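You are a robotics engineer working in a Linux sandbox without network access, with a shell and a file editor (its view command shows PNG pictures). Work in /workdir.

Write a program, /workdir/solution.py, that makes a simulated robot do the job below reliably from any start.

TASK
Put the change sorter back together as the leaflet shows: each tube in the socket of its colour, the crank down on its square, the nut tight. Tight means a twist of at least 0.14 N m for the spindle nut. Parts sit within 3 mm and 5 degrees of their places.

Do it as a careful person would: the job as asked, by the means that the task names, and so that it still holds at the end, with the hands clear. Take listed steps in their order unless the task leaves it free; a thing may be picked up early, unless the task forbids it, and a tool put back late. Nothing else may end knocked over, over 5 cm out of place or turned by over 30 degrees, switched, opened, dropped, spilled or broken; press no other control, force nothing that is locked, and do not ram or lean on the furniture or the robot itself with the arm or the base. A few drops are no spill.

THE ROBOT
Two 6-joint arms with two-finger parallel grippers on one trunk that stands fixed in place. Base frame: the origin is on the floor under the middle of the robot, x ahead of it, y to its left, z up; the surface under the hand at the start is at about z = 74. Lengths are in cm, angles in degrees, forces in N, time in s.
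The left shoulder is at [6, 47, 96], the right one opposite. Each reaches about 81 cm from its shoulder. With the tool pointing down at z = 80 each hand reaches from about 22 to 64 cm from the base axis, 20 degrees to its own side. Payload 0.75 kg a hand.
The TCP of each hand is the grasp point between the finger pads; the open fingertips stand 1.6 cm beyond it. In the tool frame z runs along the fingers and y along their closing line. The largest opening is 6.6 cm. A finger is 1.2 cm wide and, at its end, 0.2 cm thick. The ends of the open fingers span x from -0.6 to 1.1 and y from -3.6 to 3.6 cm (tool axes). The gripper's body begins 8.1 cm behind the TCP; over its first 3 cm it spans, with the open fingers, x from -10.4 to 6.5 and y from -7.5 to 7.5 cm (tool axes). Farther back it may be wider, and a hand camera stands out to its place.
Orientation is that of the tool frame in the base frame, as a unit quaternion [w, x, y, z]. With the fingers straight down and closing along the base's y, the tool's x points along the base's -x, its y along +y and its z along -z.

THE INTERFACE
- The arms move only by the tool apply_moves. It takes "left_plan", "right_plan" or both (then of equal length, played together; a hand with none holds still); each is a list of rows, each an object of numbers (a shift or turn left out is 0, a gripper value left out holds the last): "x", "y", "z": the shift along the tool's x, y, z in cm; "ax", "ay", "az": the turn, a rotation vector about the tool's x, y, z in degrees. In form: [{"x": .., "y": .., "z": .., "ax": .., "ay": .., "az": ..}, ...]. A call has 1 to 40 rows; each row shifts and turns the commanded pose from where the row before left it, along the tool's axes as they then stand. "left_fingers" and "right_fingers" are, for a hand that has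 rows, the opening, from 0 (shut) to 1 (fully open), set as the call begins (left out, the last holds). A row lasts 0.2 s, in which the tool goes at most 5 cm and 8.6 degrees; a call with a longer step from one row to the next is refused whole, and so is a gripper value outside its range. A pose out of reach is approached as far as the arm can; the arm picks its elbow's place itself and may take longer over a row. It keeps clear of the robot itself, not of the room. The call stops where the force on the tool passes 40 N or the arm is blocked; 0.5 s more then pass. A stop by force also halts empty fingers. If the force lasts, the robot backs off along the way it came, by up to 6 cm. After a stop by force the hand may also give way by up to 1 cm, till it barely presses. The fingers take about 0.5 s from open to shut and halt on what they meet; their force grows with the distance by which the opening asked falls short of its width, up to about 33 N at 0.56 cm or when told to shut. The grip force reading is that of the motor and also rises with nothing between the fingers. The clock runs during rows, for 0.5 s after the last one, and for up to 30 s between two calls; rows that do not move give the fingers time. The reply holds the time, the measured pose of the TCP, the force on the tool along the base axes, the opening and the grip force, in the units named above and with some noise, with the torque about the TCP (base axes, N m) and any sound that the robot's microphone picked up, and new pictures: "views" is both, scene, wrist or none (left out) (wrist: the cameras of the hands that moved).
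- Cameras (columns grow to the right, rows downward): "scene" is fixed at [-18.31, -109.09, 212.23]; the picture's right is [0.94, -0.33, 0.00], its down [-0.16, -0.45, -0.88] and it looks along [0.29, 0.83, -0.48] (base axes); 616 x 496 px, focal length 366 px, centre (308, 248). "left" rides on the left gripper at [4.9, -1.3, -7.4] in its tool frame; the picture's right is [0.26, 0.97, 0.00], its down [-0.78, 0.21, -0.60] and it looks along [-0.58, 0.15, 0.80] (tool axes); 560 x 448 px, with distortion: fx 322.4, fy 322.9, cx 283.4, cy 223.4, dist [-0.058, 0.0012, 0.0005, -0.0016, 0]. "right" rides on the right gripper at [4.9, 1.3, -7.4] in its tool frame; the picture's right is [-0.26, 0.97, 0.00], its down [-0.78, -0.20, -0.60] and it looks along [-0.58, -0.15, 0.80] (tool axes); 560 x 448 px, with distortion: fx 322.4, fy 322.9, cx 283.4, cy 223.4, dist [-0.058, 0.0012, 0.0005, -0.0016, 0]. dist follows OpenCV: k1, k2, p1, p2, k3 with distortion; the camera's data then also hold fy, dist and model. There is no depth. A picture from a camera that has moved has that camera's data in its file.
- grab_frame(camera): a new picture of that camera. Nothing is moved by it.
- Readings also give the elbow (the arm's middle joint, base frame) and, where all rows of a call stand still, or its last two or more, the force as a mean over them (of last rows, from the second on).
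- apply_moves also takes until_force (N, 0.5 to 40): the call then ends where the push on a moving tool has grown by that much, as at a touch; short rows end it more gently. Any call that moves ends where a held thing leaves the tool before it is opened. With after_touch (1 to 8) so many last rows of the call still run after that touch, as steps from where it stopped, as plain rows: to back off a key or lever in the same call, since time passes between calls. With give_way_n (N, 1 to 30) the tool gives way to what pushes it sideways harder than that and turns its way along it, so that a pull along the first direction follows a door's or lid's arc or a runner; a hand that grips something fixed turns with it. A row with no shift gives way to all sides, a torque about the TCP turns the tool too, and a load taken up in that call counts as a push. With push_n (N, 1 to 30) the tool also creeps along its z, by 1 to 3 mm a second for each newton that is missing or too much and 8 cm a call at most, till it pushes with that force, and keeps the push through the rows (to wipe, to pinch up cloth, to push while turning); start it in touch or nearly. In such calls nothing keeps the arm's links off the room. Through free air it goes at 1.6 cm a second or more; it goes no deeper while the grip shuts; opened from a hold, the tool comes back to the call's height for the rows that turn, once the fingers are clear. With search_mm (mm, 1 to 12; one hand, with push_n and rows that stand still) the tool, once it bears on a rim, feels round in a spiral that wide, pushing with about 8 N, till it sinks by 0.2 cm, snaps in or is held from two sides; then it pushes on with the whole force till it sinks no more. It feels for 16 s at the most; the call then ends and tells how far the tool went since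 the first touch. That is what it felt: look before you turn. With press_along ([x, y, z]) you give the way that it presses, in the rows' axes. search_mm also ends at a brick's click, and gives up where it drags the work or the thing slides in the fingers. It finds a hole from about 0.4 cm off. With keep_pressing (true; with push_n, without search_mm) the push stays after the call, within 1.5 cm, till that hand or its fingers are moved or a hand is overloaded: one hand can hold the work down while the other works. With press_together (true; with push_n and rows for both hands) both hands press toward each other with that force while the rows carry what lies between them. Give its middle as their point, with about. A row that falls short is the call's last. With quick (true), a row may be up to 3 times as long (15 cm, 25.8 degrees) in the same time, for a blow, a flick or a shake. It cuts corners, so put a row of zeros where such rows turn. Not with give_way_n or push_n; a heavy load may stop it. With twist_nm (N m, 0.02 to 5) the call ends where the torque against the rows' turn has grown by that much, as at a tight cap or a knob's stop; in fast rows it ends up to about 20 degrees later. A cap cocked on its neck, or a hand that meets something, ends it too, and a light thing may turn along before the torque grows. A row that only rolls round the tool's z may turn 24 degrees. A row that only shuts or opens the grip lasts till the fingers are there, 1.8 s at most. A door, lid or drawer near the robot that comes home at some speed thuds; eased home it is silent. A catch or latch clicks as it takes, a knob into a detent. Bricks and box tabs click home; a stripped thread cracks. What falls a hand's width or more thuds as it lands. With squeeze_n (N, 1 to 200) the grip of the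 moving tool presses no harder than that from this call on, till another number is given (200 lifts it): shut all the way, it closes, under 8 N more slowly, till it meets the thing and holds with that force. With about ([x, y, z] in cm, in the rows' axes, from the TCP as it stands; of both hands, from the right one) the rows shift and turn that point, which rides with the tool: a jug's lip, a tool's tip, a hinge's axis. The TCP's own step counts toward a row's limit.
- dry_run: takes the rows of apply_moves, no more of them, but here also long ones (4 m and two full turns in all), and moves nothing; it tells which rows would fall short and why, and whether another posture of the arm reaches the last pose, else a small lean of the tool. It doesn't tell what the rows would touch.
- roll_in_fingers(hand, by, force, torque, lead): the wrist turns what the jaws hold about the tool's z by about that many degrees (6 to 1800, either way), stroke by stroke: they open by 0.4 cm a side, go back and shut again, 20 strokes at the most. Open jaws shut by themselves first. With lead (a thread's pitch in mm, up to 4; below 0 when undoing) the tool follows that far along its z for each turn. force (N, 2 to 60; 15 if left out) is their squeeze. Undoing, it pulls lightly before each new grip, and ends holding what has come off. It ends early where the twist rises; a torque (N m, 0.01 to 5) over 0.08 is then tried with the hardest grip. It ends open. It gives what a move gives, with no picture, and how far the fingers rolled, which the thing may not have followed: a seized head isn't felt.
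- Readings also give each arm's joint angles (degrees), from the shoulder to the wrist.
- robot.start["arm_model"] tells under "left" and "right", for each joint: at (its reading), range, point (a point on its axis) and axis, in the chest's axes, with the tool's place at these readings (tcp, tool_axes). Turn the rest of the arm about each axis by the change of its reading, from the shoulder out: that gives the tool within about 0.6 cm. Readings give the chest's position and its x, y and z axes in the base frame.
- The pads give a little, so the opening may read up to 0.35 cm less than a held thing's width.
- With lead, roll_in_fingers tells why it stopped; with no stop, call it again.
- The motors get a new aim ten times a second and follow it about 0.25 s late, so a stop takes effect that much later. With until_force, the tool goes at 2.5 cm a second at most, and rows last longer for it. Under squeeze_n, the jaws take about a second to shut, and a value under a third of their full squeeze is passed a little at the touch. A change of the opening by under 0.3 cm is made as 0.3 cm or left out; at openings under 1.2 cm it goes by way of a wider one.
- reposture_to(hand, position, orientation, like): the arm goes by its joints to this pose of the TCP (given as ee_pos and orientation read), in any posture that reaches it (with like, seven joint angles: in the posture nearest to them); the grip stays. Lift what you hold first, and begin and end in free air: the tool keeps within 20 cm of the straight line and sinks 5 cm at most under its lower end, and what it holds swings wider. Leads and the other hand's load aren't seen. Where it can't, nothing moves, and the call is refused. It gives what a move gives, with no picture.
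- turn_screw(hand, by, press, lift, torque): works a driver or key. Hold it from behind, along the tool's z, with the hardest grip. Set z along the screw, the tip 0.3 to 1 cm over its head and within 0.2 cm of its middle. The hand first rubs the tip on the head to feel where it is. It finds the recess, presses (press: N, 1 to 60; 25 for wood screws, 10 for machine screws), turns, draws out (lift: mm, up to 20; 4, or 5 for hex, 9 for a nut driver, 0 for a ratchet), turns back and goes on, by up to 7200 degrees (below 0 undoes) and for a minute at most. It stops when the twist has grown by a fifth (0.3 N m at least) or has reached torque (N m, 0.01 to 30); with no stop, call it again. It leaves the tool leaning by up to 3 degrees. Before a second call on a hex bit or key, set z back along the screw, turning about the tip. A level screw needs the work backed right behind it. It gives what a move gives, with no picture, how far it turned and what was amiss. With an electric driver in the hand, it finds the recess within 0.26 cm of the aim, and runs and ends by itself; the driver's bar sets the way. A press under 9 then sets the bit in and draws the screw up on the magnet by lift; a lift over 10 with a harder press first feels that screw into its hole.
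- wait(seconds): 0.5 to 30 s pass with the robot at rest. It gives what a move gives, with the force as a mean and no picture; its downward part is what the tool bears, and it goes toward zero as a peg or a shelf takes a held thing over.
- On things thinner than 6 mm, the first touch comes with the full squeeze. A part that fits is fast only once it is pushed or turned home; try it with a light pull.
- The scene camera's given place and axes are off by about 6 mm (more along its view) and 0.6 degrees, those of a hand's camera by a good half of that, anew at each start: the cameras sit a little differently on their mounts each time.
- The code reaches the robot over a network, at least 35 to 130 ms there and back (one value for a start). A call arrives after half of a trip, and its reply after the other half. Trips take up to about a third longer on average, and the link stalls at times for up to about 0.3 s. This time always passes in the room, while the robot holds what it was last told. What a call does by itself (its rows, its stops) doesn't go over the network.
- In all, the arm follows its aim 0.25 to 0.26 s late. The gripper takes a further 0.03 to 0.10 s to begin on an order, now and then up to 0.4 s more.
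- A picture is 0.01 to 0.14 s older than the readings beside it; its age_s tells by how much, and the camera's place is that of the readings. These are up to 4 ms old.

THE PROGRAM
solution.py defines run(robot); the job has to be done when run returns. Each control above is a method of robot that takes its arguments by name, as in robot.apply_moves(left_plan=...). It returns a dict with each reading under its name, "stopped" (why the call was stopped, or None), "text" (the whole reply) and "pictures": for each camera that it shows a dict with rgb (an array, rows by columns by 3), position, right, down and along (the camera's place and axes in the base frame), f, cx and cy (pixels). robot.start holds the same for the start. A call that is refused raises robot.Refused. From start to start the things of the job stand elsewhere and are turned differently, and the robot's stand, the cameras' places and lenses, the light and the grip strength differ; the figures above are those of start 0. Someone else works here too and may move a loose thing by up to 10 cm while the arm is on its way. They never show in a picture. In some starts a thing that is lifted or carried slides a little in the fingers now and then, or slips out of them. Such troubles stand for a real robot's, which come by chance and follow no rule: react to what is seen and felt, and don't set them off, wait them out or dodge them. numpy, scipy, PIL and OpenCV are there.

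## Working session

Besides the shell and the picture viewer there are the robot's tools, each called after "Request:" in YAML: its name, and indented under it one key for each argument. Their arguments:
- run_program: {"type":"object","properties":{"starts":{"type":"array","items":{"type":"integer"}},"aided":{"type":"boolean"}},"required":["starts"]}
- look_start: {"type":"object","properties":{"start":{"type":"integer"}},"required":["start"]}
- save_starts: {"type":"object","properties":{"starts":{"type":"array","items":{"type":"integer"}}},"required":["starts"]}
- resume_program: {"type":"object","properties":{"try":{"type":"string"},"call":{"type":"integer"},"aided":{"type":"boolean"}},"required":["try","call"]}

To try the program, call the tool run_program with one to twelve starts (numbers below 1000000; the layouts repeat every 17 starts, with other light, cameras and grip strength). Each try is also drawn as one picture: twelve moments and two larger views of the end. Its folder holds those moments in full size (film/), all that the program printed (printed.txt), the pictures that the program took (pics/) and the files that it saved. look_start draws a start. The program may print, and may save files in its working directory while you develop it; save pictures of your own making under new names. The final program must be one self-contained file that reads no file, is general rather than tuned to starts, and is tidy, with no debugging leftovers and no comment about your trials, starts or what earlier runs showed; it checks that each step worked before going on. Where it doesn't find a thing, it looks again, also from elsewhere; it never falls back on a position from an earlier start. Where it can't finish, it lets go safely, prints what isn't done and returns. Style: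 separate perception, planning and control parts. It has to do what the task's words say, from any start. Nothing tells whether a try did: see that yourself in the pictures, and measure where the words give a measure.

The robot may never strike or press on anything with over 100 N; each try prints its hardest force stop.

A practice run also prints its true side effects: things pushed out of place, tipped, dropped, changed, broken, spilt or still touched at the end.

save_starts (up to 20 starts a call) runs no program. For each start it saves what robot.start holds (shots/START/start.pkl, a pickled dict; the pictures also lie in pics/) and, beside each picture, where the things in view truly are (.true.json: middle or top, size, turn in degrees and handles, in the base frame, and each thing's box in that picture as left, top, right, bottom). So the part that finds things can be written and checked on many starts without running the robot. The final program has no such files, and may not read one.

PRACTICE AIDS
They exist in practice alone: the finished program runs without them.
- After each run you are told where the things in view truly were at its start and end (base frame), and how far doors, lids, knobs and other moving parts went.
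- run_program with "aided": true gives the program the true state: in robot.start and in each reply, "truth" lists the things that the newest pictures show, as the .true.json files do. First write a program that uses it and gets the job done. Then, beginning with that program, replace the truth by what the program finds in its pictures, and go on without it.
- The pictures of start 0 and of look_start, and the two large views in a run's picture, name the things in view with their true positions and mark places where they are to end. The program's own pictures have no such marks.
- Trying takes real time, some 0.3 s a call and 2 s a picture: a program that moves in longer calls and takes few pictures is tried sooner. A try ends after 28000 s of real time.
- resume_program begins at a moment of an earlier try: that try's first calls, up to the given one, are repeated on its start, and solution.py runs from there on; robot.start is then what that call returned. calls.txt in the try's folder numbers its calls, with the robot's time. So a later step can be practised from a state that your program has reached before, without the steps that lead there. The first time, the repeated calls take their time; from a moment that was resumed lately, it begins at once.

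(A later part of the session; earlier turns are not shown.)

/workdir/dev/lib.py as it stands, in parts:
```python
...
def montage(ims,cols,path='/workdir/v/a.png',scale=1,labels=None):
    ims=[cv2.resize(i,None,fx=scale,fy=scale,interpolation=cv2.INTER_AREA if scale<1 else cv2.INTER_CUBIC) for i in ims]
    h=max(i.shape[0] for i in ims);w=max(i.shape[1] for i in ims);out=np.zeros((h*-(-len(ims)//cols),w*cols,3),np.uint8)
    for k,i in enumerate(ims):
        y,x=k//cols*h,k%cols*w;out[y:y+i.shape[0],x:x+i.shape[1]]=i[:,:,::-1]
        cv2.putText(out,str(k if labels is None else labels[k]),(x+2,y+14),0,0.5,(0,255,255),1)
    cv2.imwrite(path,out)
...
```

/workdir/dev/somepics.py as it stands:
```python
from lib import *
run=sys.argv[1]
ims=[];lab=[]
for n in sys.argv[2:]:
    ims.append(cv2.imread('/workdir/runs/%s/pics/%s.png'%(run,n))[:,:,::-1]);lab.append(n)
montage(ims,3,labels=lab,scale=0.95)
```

Request:
run_program:
  starts: [480,481,482,483,484,485,486,487,488,489,490,491]

```text
start 480: the program ran to its end; ended at 1156 s after 471 calls; force stops 0; side effects: none; picture: runs/078_start480/film.png
truly, at the start (base frame, cm): change sorter base middle [46.5, 0.8, 83.5], turned -173.0 degrees; dime tube middle [36.4, 36.2, 77.7], turned -144.0 degrees; penny tube middle [30.2, -2.9, 77.7], turned -97.0 degrees; nickel tube middle [36.2, 30.6, 77.7], turned 151.0 degrees; quarter tube middle [34.2, 15.2, 77.7], turned 10.0 degrees; front shield middle [58.6, 29.2, 78.2], turned -61.0 degrees; coin rail middle [43.7, 26.0, 74.8], turned 80.0 degrees; hopper bowl middle [51.8, -23.5, 75.9], turned -51.0 degrees; pocket disc middle [46.2, -43.9, 76.7], turned 15.0 degrees; hand crank middle [32.0, -25.3, 75.6], turned -116.0 degrees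; spindle nut middle [57.2, -40.7, 74.7], turned -107.0 degrees
truly, at the end (base frame, cm): change sorter base middle [46.5, 0.8, 83.5], turned -173.0 degrees; dime tube middle [51.4, 6.7, 79.7], turned -12.0 degrees; penny tube middle [47.9, 6.3, 79.7], turned -121.0 degrees; nickel tube middle [44.2, 5.8, 79.7], turned -34.0 degrees; quarter tube middle [40.3, 5.4, 79.7], turned 122.0 degrees; front shield middle [45.5, 8.7, 79.8], turned 7.0 degrees; coin rail middle [45.7, 7.0, 84.6], turned -173.0 degrees; hopper bowl middle [46.7, -0.6, 87.7], turned -173.0 degrees; pocket disc middle [46.8, -0.9, 89.0], turned 127.0 degrees; hand crank middle [47.5, -0.4, 92.5], turned 37.0 degrees
The change sorter is together and its nut is tight.

start 481: the program ran to its end; ended at 1204 s after 502 calls; force stops 0; side effects: none; picture: runs/078_start481/film.png
truly, at the start (base frame, cm): change sorter base middle [46.8, -5.0, 83.5], turned -90.0 degrees; dime tube middle [42.0, 7.7, 77.7], turned -76.0 degrees; penny tube middle [33.1, -6.9, 77.7], turned 59.0 degrees; nickel tube middle [29.7, 0.4, 77.7], turned 13.0 degrees; quarter tube middle [44.9, 42.1, 77.7], turned -72.0 degrees; front shield middle [46.3, 19.0, 78.2], turned -110.0 degrees; coin rail middle [35.5, 16.7, 74.8], turned -83.0 degrees; hopper bowl middle [56.9, -27.3, 75.9], turned 56.0 degrees; pocket disc middle [59.3, -46.1, 76.7], turned 177.0 degrees; hand crank middle [31.3, -21.5, 75.6], turned 55.0 degrees; spindle nut middle [42.0, -31.4, 74.7], turned -11.0 degrees; shield stand middle [46.4, 19.0, 75.1], turned -110.0 degrees
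truly, at the end (base frame, cm): change sorter base middle [47.2, -5.3, 83.5], turned -87.0 degrees; dime tube middle [41.6, 0.0, 79.7], turned -73.0 degrees; penny tube middle [41.8, -3.6, 79.7], turned 50.0 degrees; nickel tube middle [42.0, -7.3, 79.7], turned 93.0 degrees; quarter tube middle [42.2, -11.1, 79.7], turned 140.0 degrees; front shield middle [39.3, -5.7, 79.8], turned -87.0 degrees; coin rail middle [41.0, -5.7, 84.6], turned -87.0 degrees; hopper bowl middle [48.5, -5.3, 87.7], turned -86.0 degrees; pocket disc middle [48.9, -5.2, 89.0], turned -128.0 degrees; hand crank middle [48.3, -5.8, 92.5], turned -130.0 degrees; spindle nut middle [48.9, -5.2, 92.5], turned 167.0 degrees
The change sorter is together and its nut is tight.

start 482: the program ran to its end; ended at 1751 s after 801 calls; force stops 0; side effects: none; picture: runs/078_start482/film.png
truly, at the start (base frame, cm): change sorter base middle [56.8, 0.0, 83.5], turned -90.0 degrees; dime tube middle [43.4, -10.4, 77.7], turned -178.0 degrees; nickel tube middle [79.7, 30.7, 77.7], turned 90.0 degrees; quarter tube middle [44.3, 8.5, 77.7], turned 69.0 degrees; front shield middle [62.0, 24.8, 78.2], turned -102.0 degrees; coin rail middle [46.1, 24.2, 74.8], turned -47.0 degrees; hopper bowl middle [57.0, -21.1, 75.9], turned -86.0 degrees; pocket disc middle [48.0, -39.8, 76.7], turned -18.0 degrees; hand crank middle [42.3, -29.5, 75.6], turned 169.0 degrees; spindle nut middle [39.1, -5.3, 74.7], turned 161.0 degrees; shield stand middle [62.1, 24.8, 75.1], turned -102.0 degrees
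truly, at the end (base frame, cm): change sorter base middle [56.8, 0.0, 83.5], turned -90.0 degrees; dime tube middle [51.5, 5.5, 79.7], turned 124.0 degrees; penny tube middle [51.6, 2.0, 79.7], turned 179.0 degrees; nickel tube middle [51.5, -1.7, 79.7], turned 81.0 degrees; quarter tube middle [51.5, -5.6, 79.7], turned 93.0 degrees; front shield middle [48.9, -0.1, 79.8], turned -90.0 degrees; coin rail middle [50.7, 0.1, 84.6], turned -90.0 degrees; hopper bowl middle [58.1, 0.1, 87.7], turned -90.0 degrees; pocket disc middle [58.5, 0.0, 89.0], turned -68.0 degrees; hand crank middle [57.7, -0.4, 92.5], turned -155.0 degrees
While fitting the bowl: the bowl jams.
The change sorter is together and its nut is tight.

start 483: the program ran to its end; ended at 1203 s after 479 calls; force stops 0; side effects: none; picture: runs/078_start483/film.png
truly, at the start (base frame, cm): change sorter base middle [46.0, 2.3, 83.5], turned -86.0 degrees; dime tube middle [29.9, 31.3, 77.7], turned 167.0 degrees; penny tube middle [51.0, 29.9, 77.7], turned -18.0 degrees; nickel tube middle [32.1, 21.6, 77.7], turned -146.0 degrees; quarter tube middle [50.6, 43.5, 77.7], turned -39.0 degrees; front shield middle [62.1, 26.9, 78.2], turned -64.0 degrees; coin rail middle [42.3, 25.4, 74.8], turned -94.0 degrees; hopper bowl middle [41.8, -20.8, 75.9], turned 121.0 degrees; pocket disc middle [59.7, -34.0, 76.7], turned 85.0 degrees; hand crank middle [36.6, -37.0, 75.6], turned -76.0 degrees; spindle nut middle [28.9, -6.1, 74.7], turned 80.0 degrees; shield stand middle [62.3, 27.0, 75.1], turned -64.0 degrees
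truly, at the end (base frame, cm): change sorter base middle [46.0, 2.3, 83.5], turned -86.0 degrees; dime tube middle [40.3, 7.5, 79.7], turned -116.0 degrees; penny tube middle [40.5, 4.0, 79.7], turned 2.0 degrees; nickel tube middle [40.8, 0.2, 79.7], turned 119.0 degrees; quarter tube middle [41.0, -3.6, 79.7], turned -155.0 degrees; front shield middle [38.1, 1.8, 79.8], turned -86.0 degrees; coin rail middle [39.8, 2.0, 84.6], turned -87.0 degrees; hopper bowl middle [47.2, 2.4, 87.7], turned -86.0 degrees; pocket disc middle [47.7, 2.5, 89.0], turned 48.0 degrees; hand crank middle [48.3, 3.2, 92.5], turned 49.0 degrees
The change sorter is together and its nut is tight.

start 484: the program ran to its end; ended at 1251 s after 530 calls; force stops 0; side effects: none; picture: runs/078_start484/film.png
truly, at the start (base frame, cm): change sorter base middle [56.6, -4.2, 83.5], turned -112.0 degrees; dime tube middle [42.5, 19.1, 77.7], turned -168.0 degrees; penny tube middle [50.3, 36.9, 77.7], turned 16.0 degrees; nickel tube middle [33.2, 23.4, 77.7], turned 123.0 degrees; quarter tube middle [61.1, 25.5, 77.7], turned -97.0 degrees; front shield middle [68.1, 18.1, 78.2], turned -95.0 degrees; coin rail middle [36.6, 1.6, 74.8], turned -72.0 degrees; hopper bowl middle [58.9, -37.9, 75.9], turned 150.0 degrees; pocket disc middle [37.9, -35.8, 76.7], turned -169.0 degrees; hand crank middle [34.7, -17.3, 75.6], turned 97.0 degrees; spindle nut middle [40.3, -25.9, 74.7], turned -167.0 degrees; shield stand middle [68.3, 18.1, 75.1], turned -95.0 degrees
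truly, at the end (base frame, cm): change sorter base middle [56.6, -4.4, 83.5], turned -113.0 degrees; dime tube middle [54.0, 2.8, 79.7], turned -53.0 degrees; penny tube middle [52.5, -0.4, 79.7], turned 82.0 degrees; nickel tube middle [51.1, -3.9, 79.7], turned -3.0 degrees; quarter tube middle [49.5, -7.4, 79.7], turned -103.0 degrees; front shield middle [49.3, -1.3, 79.8], turned -113.0 degrees; coin rail middle [51.0, -2.0, 84.6], turned -114.0 degrees; hopper bowl middle [57.8, -5.0, 87.7], turned -113.0 degrees; pocket disc middle [58.1, -5.1, 89.0], turned -76.0 degrees; hand crank middle [57.3, -5.3, 92.5], turned -163.0 degrees; spindle nut middle [58.2, -5.1, 92.5], turned -20.0 degrees
While fitting the shield: the fingers missed the shield.
The change sorter is together and its nut is tight.

start 485: the program ran to its end; ended at 1123 s after 445 calls; force stops 0; side effects: none; picture: runs/078_start485/film.png
truly, at the start (base frame, cm): change sorter base middle [49.1, 1.9, 83.5], turned -45.0 degrees; dime tube middle [61.8, 18.6, 77.7], turned -48.0 degrees; penny tube middle [30.7, 13.4, 77.7], turned -175.0 degrees; nickel tube middle [28.1, 18.5, 77.7], turned -120.0 degrees; quarter tube middle [28.8, 5.7, 77.7], turned -121.0 degrees; front shield middle [55.1, 28.3, 78.2], turned -90.0 degrees; coin rail middle [42.9, 25.3, 74.8], turned 126.0 degrees; hopper bowl middle [52.7, -21.0, 75.9], turned -103.0 degrees; pocket disc middle [51.5, -46.1, 76.7], turned 33.0 degrees; hand crank middle [39.7, -24.7, 75.6], turned -86.0 degrees; spindle nut middle [50.3, -32.4, 74.7], turned -156.0 degrees; shield stand middle [55.2, 28.3, 75.1], turned -90.0 degrees
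truly, at the end (base frame, cm): change sorter base middle [44.3, -4.3, 83.5], turned -43.0 degrees; dime tube middle [36.7, -4.4, 79.7], turned -43.0 degrees; penny tube middle [39.3, -6.7, 79.7], turned 171.0 degrees; quarter tube middle [44.8, -11.9, 79.7], turned -58.0 degrees; front shield middle [38.9, -10.0, 79.8], turned -43.0 degrees; coin rail middle [40.2, -8.8, 84.6], turned -43.0 degrees; hopper bowl middle [45.2, -3.4, 87.7], turned -43.0 degrees; pocket disc middle [45.5, -3.1, 89.0], turned 135.0 degrees; hand crank middle [44.9, -3.7, 92.5], turned -134.0 degrees; spindle nut middle [45.5, -3.0, 92.5], turned 12.0 degrees
While fitting the quarter tube: the base is not where it was.
The change sorter is together and its nut is tight.

start 486: the program ran to its end; ended at 1244 s after 503 calls; force stops 0; side effects: none; picture: runs/078_start486/film.png
truly, at the start (base frame, cm): change sorter base middle [50.5, -0.3, 83.5], turned -86.0 degrees; dime tube middle [35.7, 6.1, 77.7], turned 157.0 degrees; penny tube middle [40.9, -16.3, 77.7], turned 82.0 degrees; nickel tube middle [37.0, 10.9, 77.7], turned 72.0 degrees; quarter tube middle [35.5, 22.6, 77.7], turned 106.0 degrees; front shield middle [54.2, 21.3, 78.2], turned -84.0 degrees; coin rail middle [44.7, 22.3, 74.8], turned 84.0 degrees; hopper bowl middle [53.1, -21.0, 75.9], turned -76.0 degrees; pocket disc middle [56.4, -36.2, 76.7], turned -63.0 degrees; hand crank middle [39.8, -37.4, 75.6], turned 79.0 degrees; spindle nut middle [33.4, -12.3, 74.7], turned -180.0 degrees; shield stand middle [54.4, 21.4, 75.1], turned -84.0 degrees
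truly, at the end (base frame, cm): change sorter base middle [50.5, -0.3, 83.5], turned -86.0 degrees; dime tube middle [44.9, 5.0, 79.7], turned 148.0 degrees; penny tube middle [45.1, 1.3, 79.7], turned 115.0 degrees; nickel tube middle [45.4, -2.3, 79.7], turned 15.0 degrees; quarter tube middle [45.6, -6.1, 79.7], turned 4.0 degrees; front shield middle [42.6, -0.9, 79.8], turned -86.0 degrees; coin rail middle [44.4, -0.7, 84.6], turned -86.0 degrees; hopper bowl middle [51.8, -0.2, 87.7], turned -86.0 degrees; pocket disc middle [52.3, -0.1, 89.0], turned 50.0 degrees; hand crank middle [51.9, -0.8, 92.5], turned -129.0 degrees; spindle nut middle [52.2, -0.2, 92.5], turned -141.0 degrees
While fitting the crank: the crank is not where it was.
The change sorter is together and its nut is tight.

start 487: the program ran to its end; ended at 1631 s after 730 calls; force stops 0; side effects: none; picture: runs/078_start487/film.png
truly, at the start (base frame, cm): change sorter base middle [53.7, 2.8, 83.5], turned -105.0 degrees; dime tube middle [38.2, 28.2, 77.7], turned 53.0 degrees; penny tube middle [36.2, 3.9, 77.7], turned -118.0 degrees; nickel tube middle [40.2, 20.7, 77.7], turned 72.0 degrees; quarter tube middle [43.3, 32.7, 77.7], turned -23.0 degrees; front shield middle [72.1, 24.3, 78.2], turned -110.0 degrees; coin rail middle [50.3, 25.4, 74.8], turned -93.0 degrees; hopper bowl middle [52.0, -24.5, 75.9], turned -8.0 degrees; pocket disc middle [58.2, -42.8, 76.7], turned 4.0 degrees; hand crank middle [36.4, -14.0, 75.6], turned 17.0 degrees; spindle nut middle [48.0, -35.7, 74.7], turned 126.0 degrees
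truly, at the end (base frame, cm): change sorter base middle [53.9, 2.6, 83.5], turned -105.0 degrees; dime tube middle [50.3, 9.5, 79.7], turned -133.0 degrees; penny tube middle [49.3, 5.9, 79.7], turned -90.0 degrees; nickel tube middle [48.4, 2.4, 79.7], turned -48.0 degrees; quarter tube middle [47.3, -1.4, 79.7], turned -153.0 degrees; front shield middle [46.3, 4.8, 79.8], turned -105.0 degrees; coin rail middle [47.9, 4.3, 84.6], turned -105.0 degrees; hopper bowl middle [55.1, 2.3, 87.7], turned -107.0 degrees; pocket disc middle [55.5, 2.1, 89.0], turned -23.0 degrees; hand crank middle [55.8, 2.9, 92.5], turned 63.0 degrees; spindle nut middle [55.5, 2.1, 92.5], turned -82.0 degrees
While fitting the bowl: the bowl jams.
While fitting the bowl: the right hand cannot reach far enough.
While fitting the bowl: the bowl jams.
While fitting the disc: the disc does not go in.
While fitting the disc: the disc does not go in.
The change sorter is together and its nut is tight.

start 488: the program ran to its end; ended at 1196 s after 495 calls; force stops 0; side effects: none; picture: runs/078_start488/film.png
truly, at the start (base frame, cm): change sorter base middle [54.9, 11.9, 83.5], turned -112.0 degrees; dime tube middle [33.5, 39.8, 77.7], turned 34.0 degrees; penny tube middle [35.9, 25.6, 77.7], turned -10.0 degrees; nickel tube middle [35.4, 30.7, 77.7], turned -52.0 degrees; quarter tube middle [37.8, 15.4, 77.7], turned -177.0 degrees; front shield middle [66.5, 37.0, 78.2], turned -115.0 degrees; coin rail middle [46.0, 40.0, 74.8], turned -115.0 degrees; hopper bowl middle [51.0, -14.8, 75.9], turned -81.0 degrees; pocket disc middle [50.3, -30.0, 76.7], turned -46.0 degrees; hand crank middle [38.7, -12.4, 75.6], turned 101.0 degrees; spindle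 nut middle [45.4, -4.5, 74.7], turned -94.0 degrees; shield stand middle [66.6, 37.0, 75.1], turned -115.0 degrees
truly, at the end (base frame, cm): change sorter base middle [54.9, 11.9, 83.5], turned -112.0 degrees; dime tube middle [52.2, 19.1, 79.7], turned 75.0 degrees; penny tube middle [50.7, 15.8, 79.7], turned 114.0 degrees; nickel tube middle [49.3, 12.3, 79.7], turned 32.0 degrees; quarter tube middle [47.8, 8.8, 79.7], turned 72.0 degrees; front shield middle [47.5, 14.9, 79.8], turned 68.0 degrees; coin rail middle [49.3, 14.2, 84.6], turned -112.0 degrees; hopper bowl middle [56.0, 11.5, 87.7], turned -111.0 degrees; pocket disc middle [56.5, 11.2, 89.0], turned -38.0 degrees; hand crank middle [55.8, 11.7, 92.5], turned 144.0 degrees
The change sorter is together and its nut is tight.

start 489: the program ran to its end; ended at 1281 s after 538 calls; force stops 0; side effects: none; picture: runs/078_start489/film.png
truly, at the start (base frame, cm): change sorter base middle [45.2, 4.8, 83.5], turned -84.0 degrees; dime tube middle [48.9, 19.3, 77.7], turned 114.0 degrees; penny tube middle [37.9, 32.2, 77.7], turned -122.0 degrees; nickel tube middle [33.1, 33.1, 77.7], turned 17.0 degrees; quarter tube middle [59.1, 5.8, 77.7], turned -90.0 degrees; front shield middle [56.9, 30.0, 78.2], turned -103.0 degrees; coin rail middle [46.7, 31.9, 74.8], turned -98.0 degrees; hopper bowl middle [52.4, -20.2, 75.9], turned 89.0 degrees; pocket disc middle [37.2, -36.8, 76.7], turned 68.0 degrees; hand crank middle [30.5, 17.4, 75.6], turned 102.0 degrees; spindle nut middle [40.6, -15.2, 74.7], turned 87.0 degrees; shield stand middle [57.0, 29.9, 75.1], turned -103.0 degrees
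truly, at the end (base frame, cm): change sorter base middle [45.2, 4.8, 83.5], turned -84.0 degrees; dime tube middle [39.3, 9.8, 79.7], turned 62.0 degrees; penny tube middle [39.8, 6.2, 79.7], turned -25.0 degrees; nickel tube middle [40.1, 2.5, 79.7], turned 150.0 degrees; quarter tube middle [40.6, -1.3, 79.7], turned 9.0 degrees; front shield middle [37.3, 4.0, 79.8], turned -84.0 degrees; coin rail middle [39.1, 4.2, 84.6], turned -84.0 degrees; hopper bowl middle [46.4, 4.9, 87.7], turned -84.0 degrees; pocket disc middle [46.9, 4.9, 89.0], turned -145.0 degrees; hand crank middle [46.4, 5.6, 92.5], turned 126.0 degrees; spindle nut middle [46.9, 5.0, 92.5], turned 93.0 degrees
The change sorter is together and its nut is tight.

start 490: the program ran to its end; ended at 1132 s after 500 calls; force stops 0; side effects: none; picture: runs/078_start490/film.png
truly, at the start (base frame, cm): change sorter base middle [54.9, -3.0, 83.5], turned -95.0 degrees; dime tube middle [53.3, 44.3, 77.7], turned -83.0 degrees; penny tube middle [35.7, 40.5, 77.7], turned 107.0 degrees; nickel tube middle [39.1, 9.3, 77.7], turned -42.0 degrees; quarter tube middle [32.2, 13.0, 77.7], turned -52.0 degrees; front shield middle [63.4, 17.5, 78.2], turned -97.0 degrees; coin rail middle [46.2, 24.9, 74.8], turned -69.0 degrees; hopper bowl middle [47.2, -24.5, 75.9], turned -38.0 degrees; pocket disc middle [59.6, -40.9, 76.7], turned -95.0 degrees; hand crank middle [43.3, -43.1, 75.6], turned -43.0 degrees; spindle nut middle [38.5, -6.6, 74.7], turned -63.0 degrees
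truly, at the end (base frame, cm): change sorter base middle [54.8, -3.1, 83.5], turned -96.0 degrees; dime tube middle [50.1, 3.0, 79.7], turned -115.0 degrees; penny tube middle [49.8, -0.6, 79.7], turned -140.0 degrees; nickel tube middle [49.4, -4.2, 79.7], turned 22.0 degrees; quarter tube middle [49.0, -8.2, 79.7], turned -40.0 degrees; front shield middle [47.0, -2.2, 79.8], turned -96.0 degrees; coin rail middle [48.8, -2.5, 84.6], turned -96.0 degrees; hopper bowl middle [56.1, -3.3, 87.7], turned -95.0 degrees; pocket disc middle [56.5, -3.3, 89.0], turned -127.0 degrees; hand crank middle [56.1, -3.9, 92.5], turned -126.0 degrees; spindle nut middle [56.5, -3.3, 92.5], turned 33.0 degrees
The change sorter is together and its nut is tight.

start 491: the program ran to its end; ended at 1170 s after 472 calls; force stops 0; side effects: none; picture: runs/078_start491/film.png
truly, at the start (base frame, cm): change sorter base middle [50.8, 4.2, 83.5], turned -86.0 degrees; dime tube middle [28.9, 33.2, 77.7], turned 101.0 degrees; penny tube middle [30.4, 27.6, 77.7], turned -73.0 degrees; nickel tube middle [34.2, 43.1, 77.7], turned 43.0 degrees; quarter tube middle [52.4, 32.5, 77.7], turned 154.0 degrees; front shield middle [60.7, 32.6, 78.2], turned -80.0 degrees; coin rail middle [44.2, 30.2, 74.8], turned -87.0 degrees; hopper bowl middle [60.8, -14.8, 75.9], turned 75.0 degrees; pocket disc middle [40.0, -14.6, 76.7], turned -26.0 degrees; hand crank middle [30.5, 3.3, 75.6], turned -89.0 degrees; spindle nut middle [38.3, -36.1, 74.7], turned -60.0 degrees
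truly, at the end (base frame, cm): change sorter base middle [50.8, 4.2, 83.5], turned -86.0 degrees; dime tube middle [45.1, 9.5, 79.7], turned -91.0 degrees; penny tube middle [45.4, 5.9, 79.7], turned -145.0 degrees; nickel tube middle [45.6, 2.2, 79.7], turned -133.0 degrees; quarter tube middle [45.8, -1.7, 79.7], turned 67.0 degrees; front shield middle [42.9, 3.7, 79.8], turned -86.0 degrees; coin rail middle [44.7, 3.8, 84.6], turned -86.0 degrees; hopper bowl middle [52.1, 4.3, 87.7], turned -86.0 degrees; pocket disc middle [52.5, 4.4, 89.0], turned -23.0 degrees; hand crank middle [53.3, 4.1, 92.5], turned -23.0 degrees; spindle nut middle [52.5, 4.4, 92.5], turned 131.0 degrees
The change sorter is together and its nut is tight.
```

```bash
cd /workdir/dev && cat > t_end.py <<'EOF'
from lib import *
ims=[];lab=[]
for run in sys.argv[1:]:
    fs=sorted((f for f in glob.glob('/workdir/runs/%s/pics/*.png'%run) if 'scene' not in f),key=lambda f:(int(os.path.basename(f).split('_')[0]),f))[-4:]
    for f in fs: ims.append(cv2.imread(f)[:,:,::-1]);lab.append(run[-3:]+' '+os.path.basename(f))
montage(ims,4,labels=lab,scale=0.75)
EOF
python3 t_end.py 078_start480 078_start482 078_start483 078_start488 078_start485; cp ../v/a.png ../v/end078.png; grep -n "is not where it was" ../solution.py; ls ../runs/078_start485/pics | grep png | head -40 | tr '\n' ' '
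```

```text
2302:            raise Trouble('the base is not where it was')
2701:                raise Trouble(f'the {name} is not where it was')
000_left.png 000_right.png 000_scene.png 003_left.png 003_right.png 007_left.png 010_left.png 013_left.png 017_right.png 020_right.png 022_right.png 026_right.png 028_right.png 034_right.png 040_left.png 040_right.png 047_left.png 051_left.png 051_right.png 054_left.png 054_right.png 059_left.png 059_right.png 064_left.png 064_right.png 067_left.png 069_left.png 076_left.png 081_left.png 081_right.png 083_left.png 083_right.png 088_left.png 088_right.png 093_left.png 093_right.png 097_right.png 099_right.png 106_right.png 110_left.png 
```

View /workdir/v/end078.png

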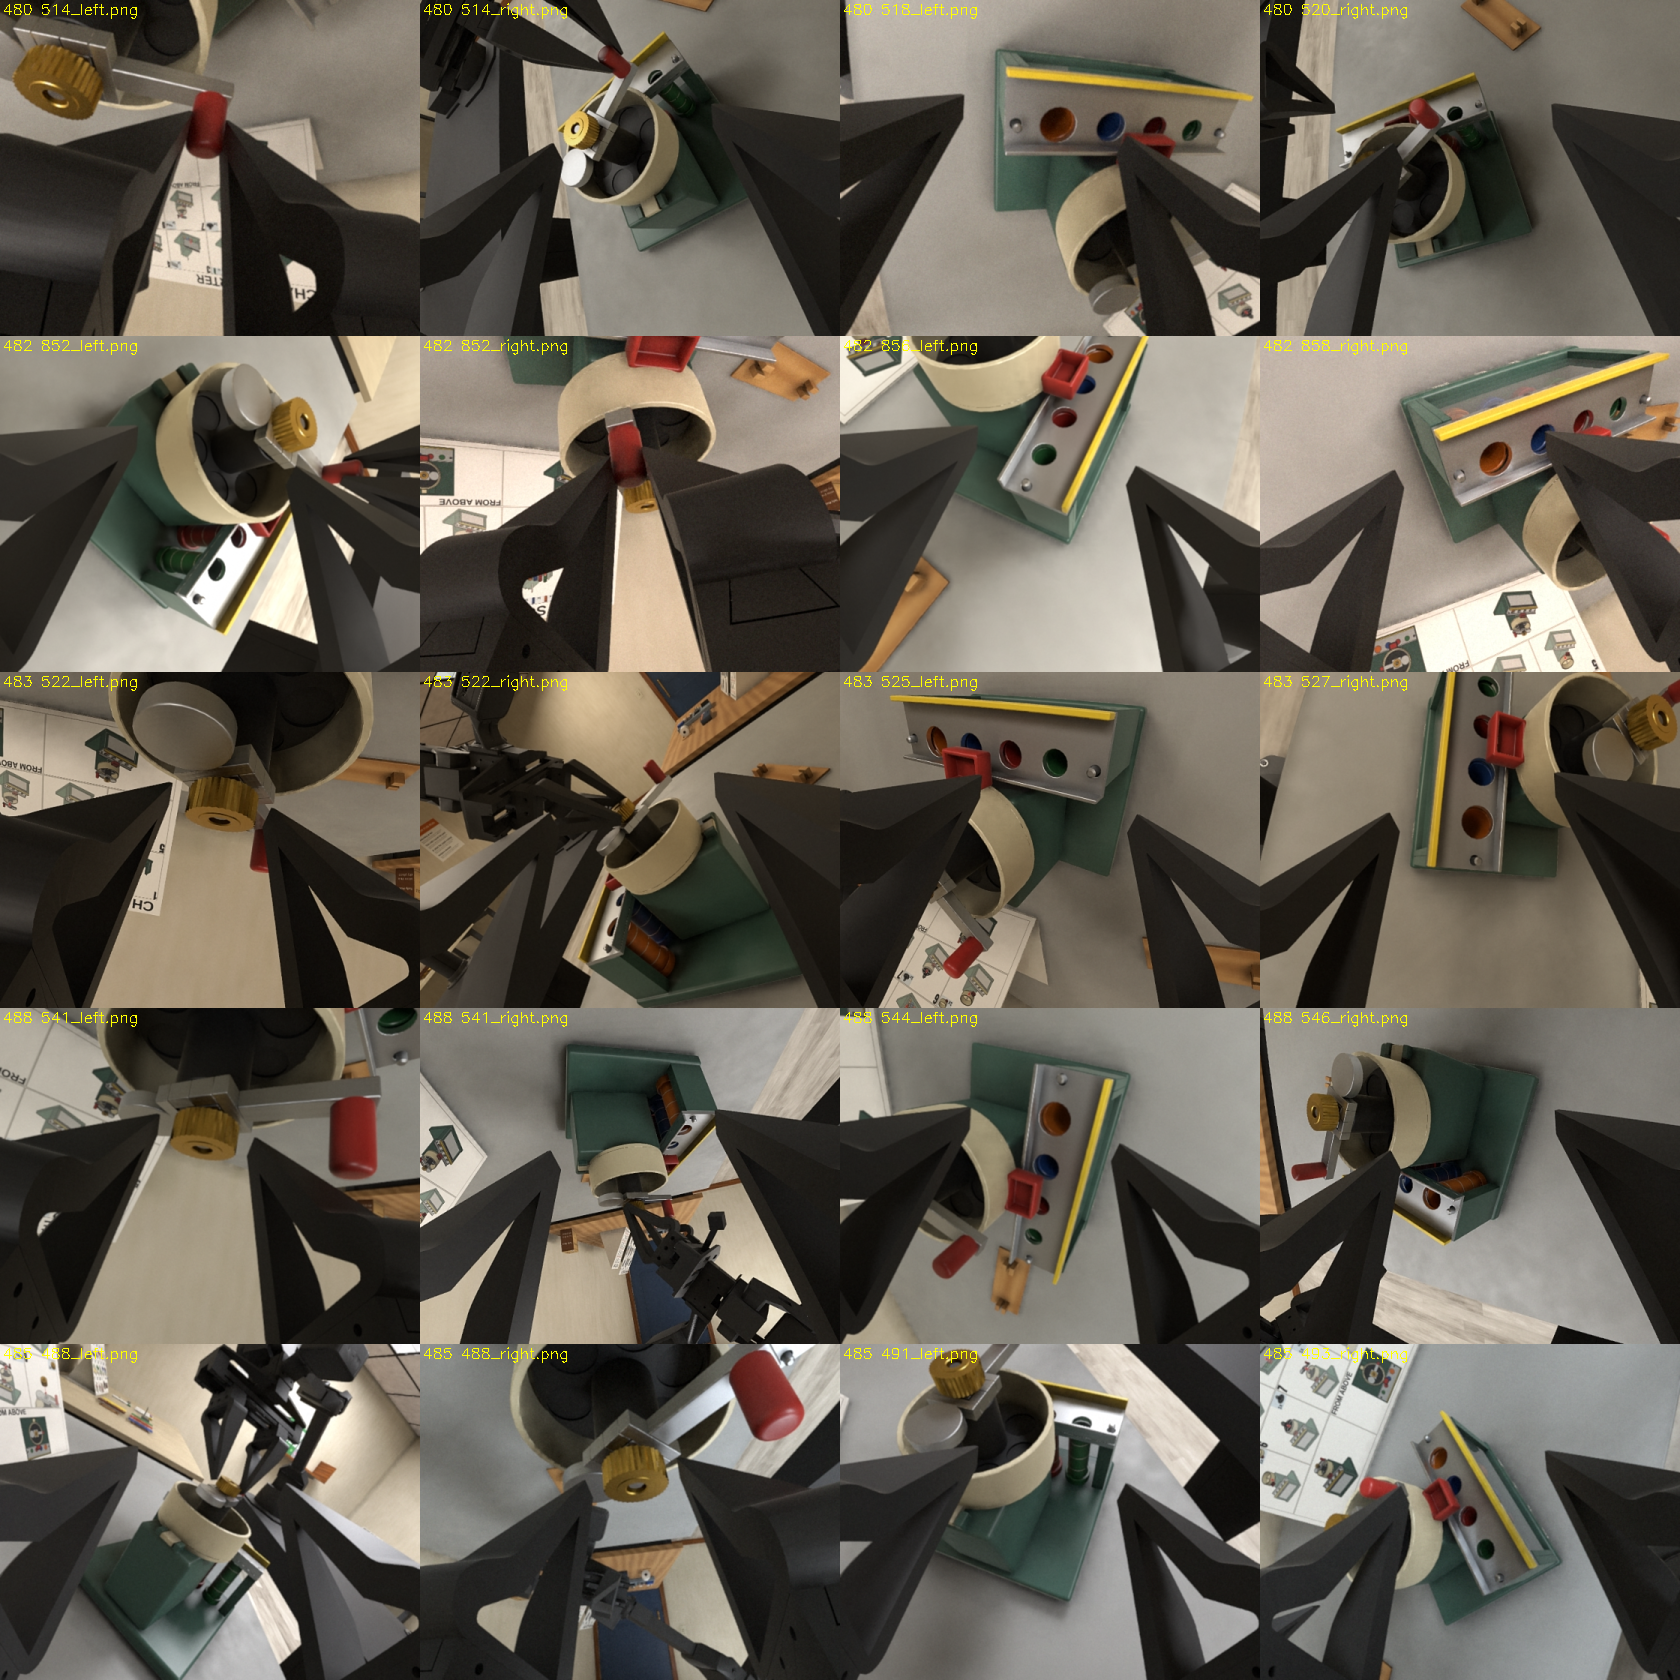

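```bash
cd /workdir/dev && python3 somepics.py 078_start485 020_right 022_right 026_right 028_right 034_right 040_left 040_right 047_left 051_left; sed -n 18,45p ../runs/078_start485/calls.txt | tr '\n' ';'; echo; cd ..; cmp solution.py dev/final_078.py && cmp solution.py runs/078_start485/solution.py && echo same; grep -n "^import\|^from" solution.py; grep -n -i "start [0-9]\|trial\|debug\|todo\|pickle" solution.py | head; sed -n 1,22p solution.py
```

```text
18 70.5 s apply_moves;19 71.3 s apply_moves;20 73.7 s apply_moves;21 74.5 s apply_moves;22 76.6 s apply_moves;23 78.2 s apply_moves;24 79.6 s apply_moves;25 81.4 s apply_moves;26 82.1 s apply_moves;27 88.7 s apply_moves;28 97.3 s apply_moves;29 98.1 s apply_moves;30 99.6 s apply_moves;31 100.3 s apply_moves;32 107.1 s apply_moves;33 116.2 s apply_moves;34 117.0 s apply_moves;35 123.8 s apply_moves;36 129.9 s apply_moves;37 130.7 s apply_moves;38 134.1 s apply_moves;39 134.9 s apply_moves;40 136.7 s apply_moves;41 138.0 s apply_moves;42 140.8 s apply_moves;43 141.6 s apply_moves;44 143.4 s apply_moves;45 144.8 s apply_moves;
same
6:from collections import namedtuple
7:from itertools import permutations, product
9:import cv2
10:import numpy as np
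11:from scipy.spatial.transform import Rotation
"""Puts the change sorter together: tubes, shield, rail, bowl, disc, crank, nut.

Lengths are in cm and angles in degrees. A pose is a 4 x 4 matrix; a twist is a
shift followed by a rotation vector in radians.
"""
from collections import namedtuple
from itertools import permutations, product

import cv2
import numpy as np
from scipy.spatial.transform import Rotation


# =============================================================================
# Geometry
# =============================================================================

def turn(axis, degrees):
    """Pose, or array of poses, turned about a coordinate axis."""
    angle = np.radians(degrees)
    i, j = {'x': (1, 2), 'y': (2, 0), 'z': (0, 1)}[axis]
    pose = np.tile(np.eye(4), np.shape(angle) + (1, 1))
```

View /workdir/v/a.png

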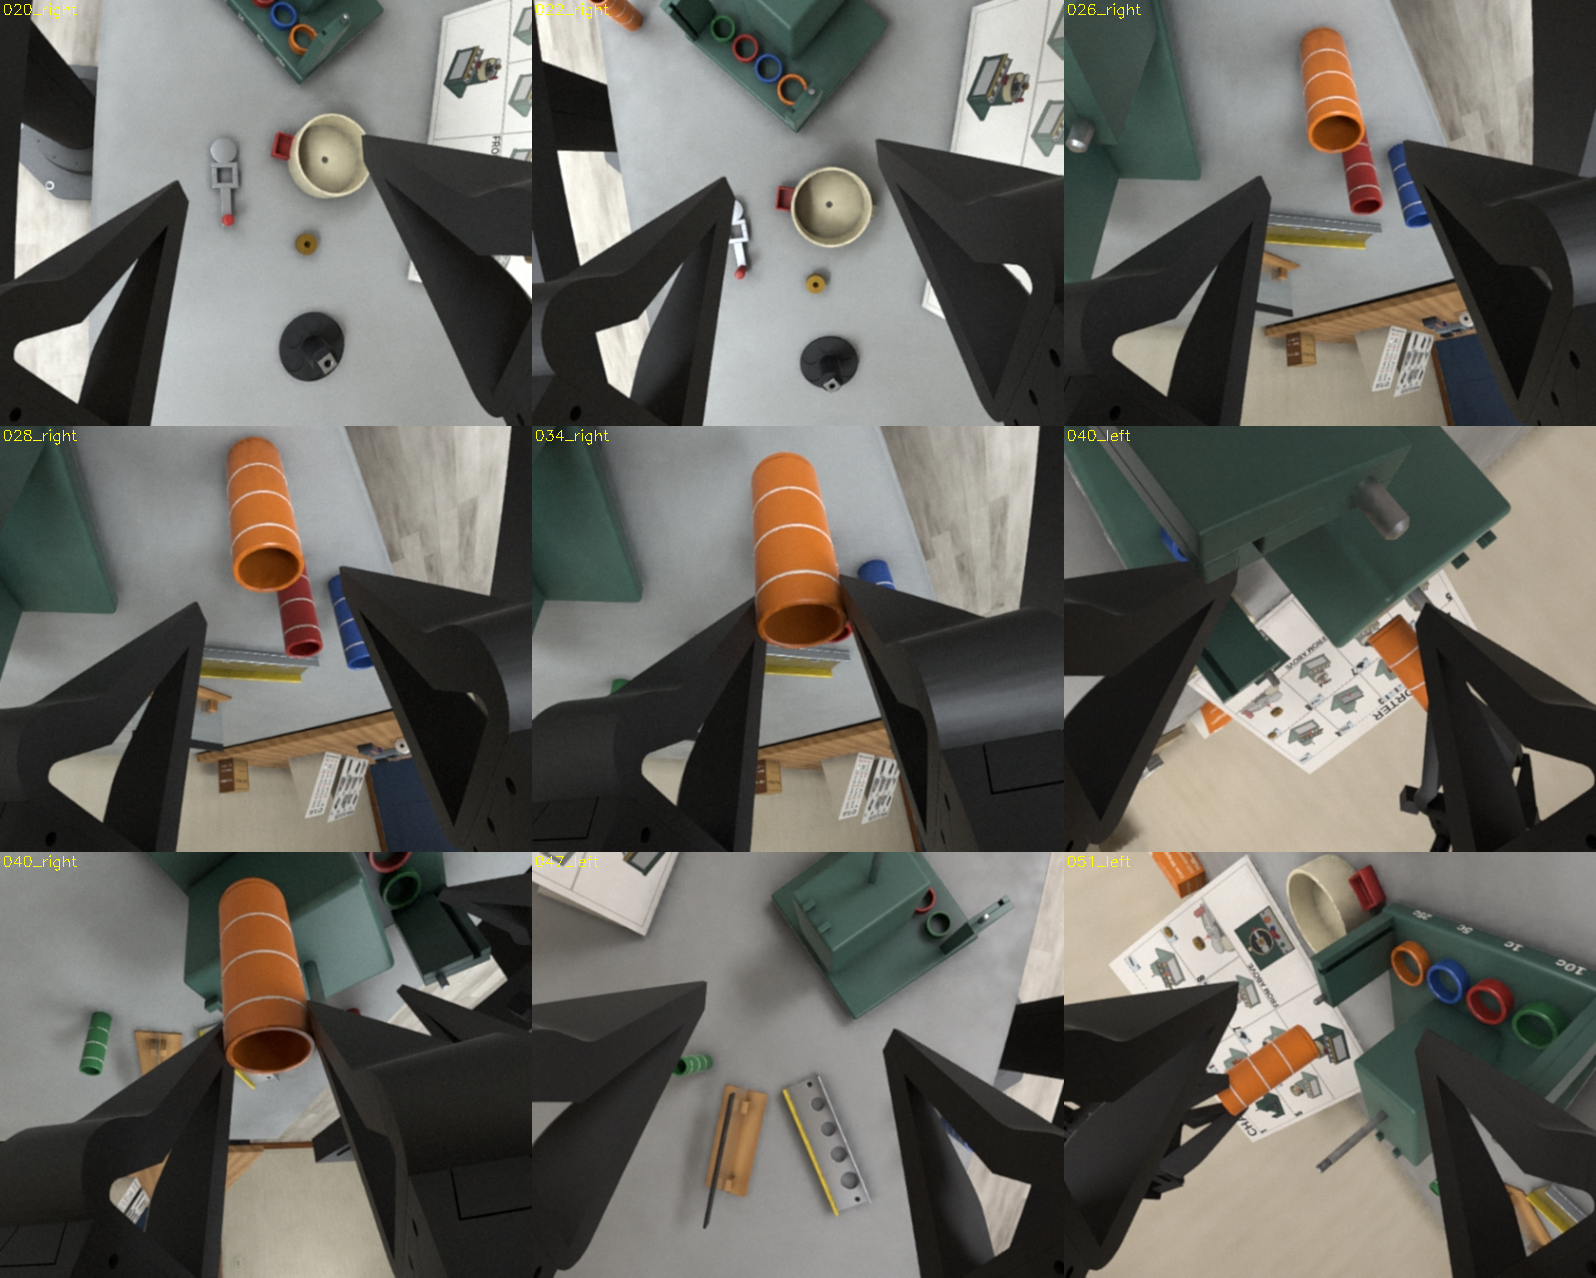

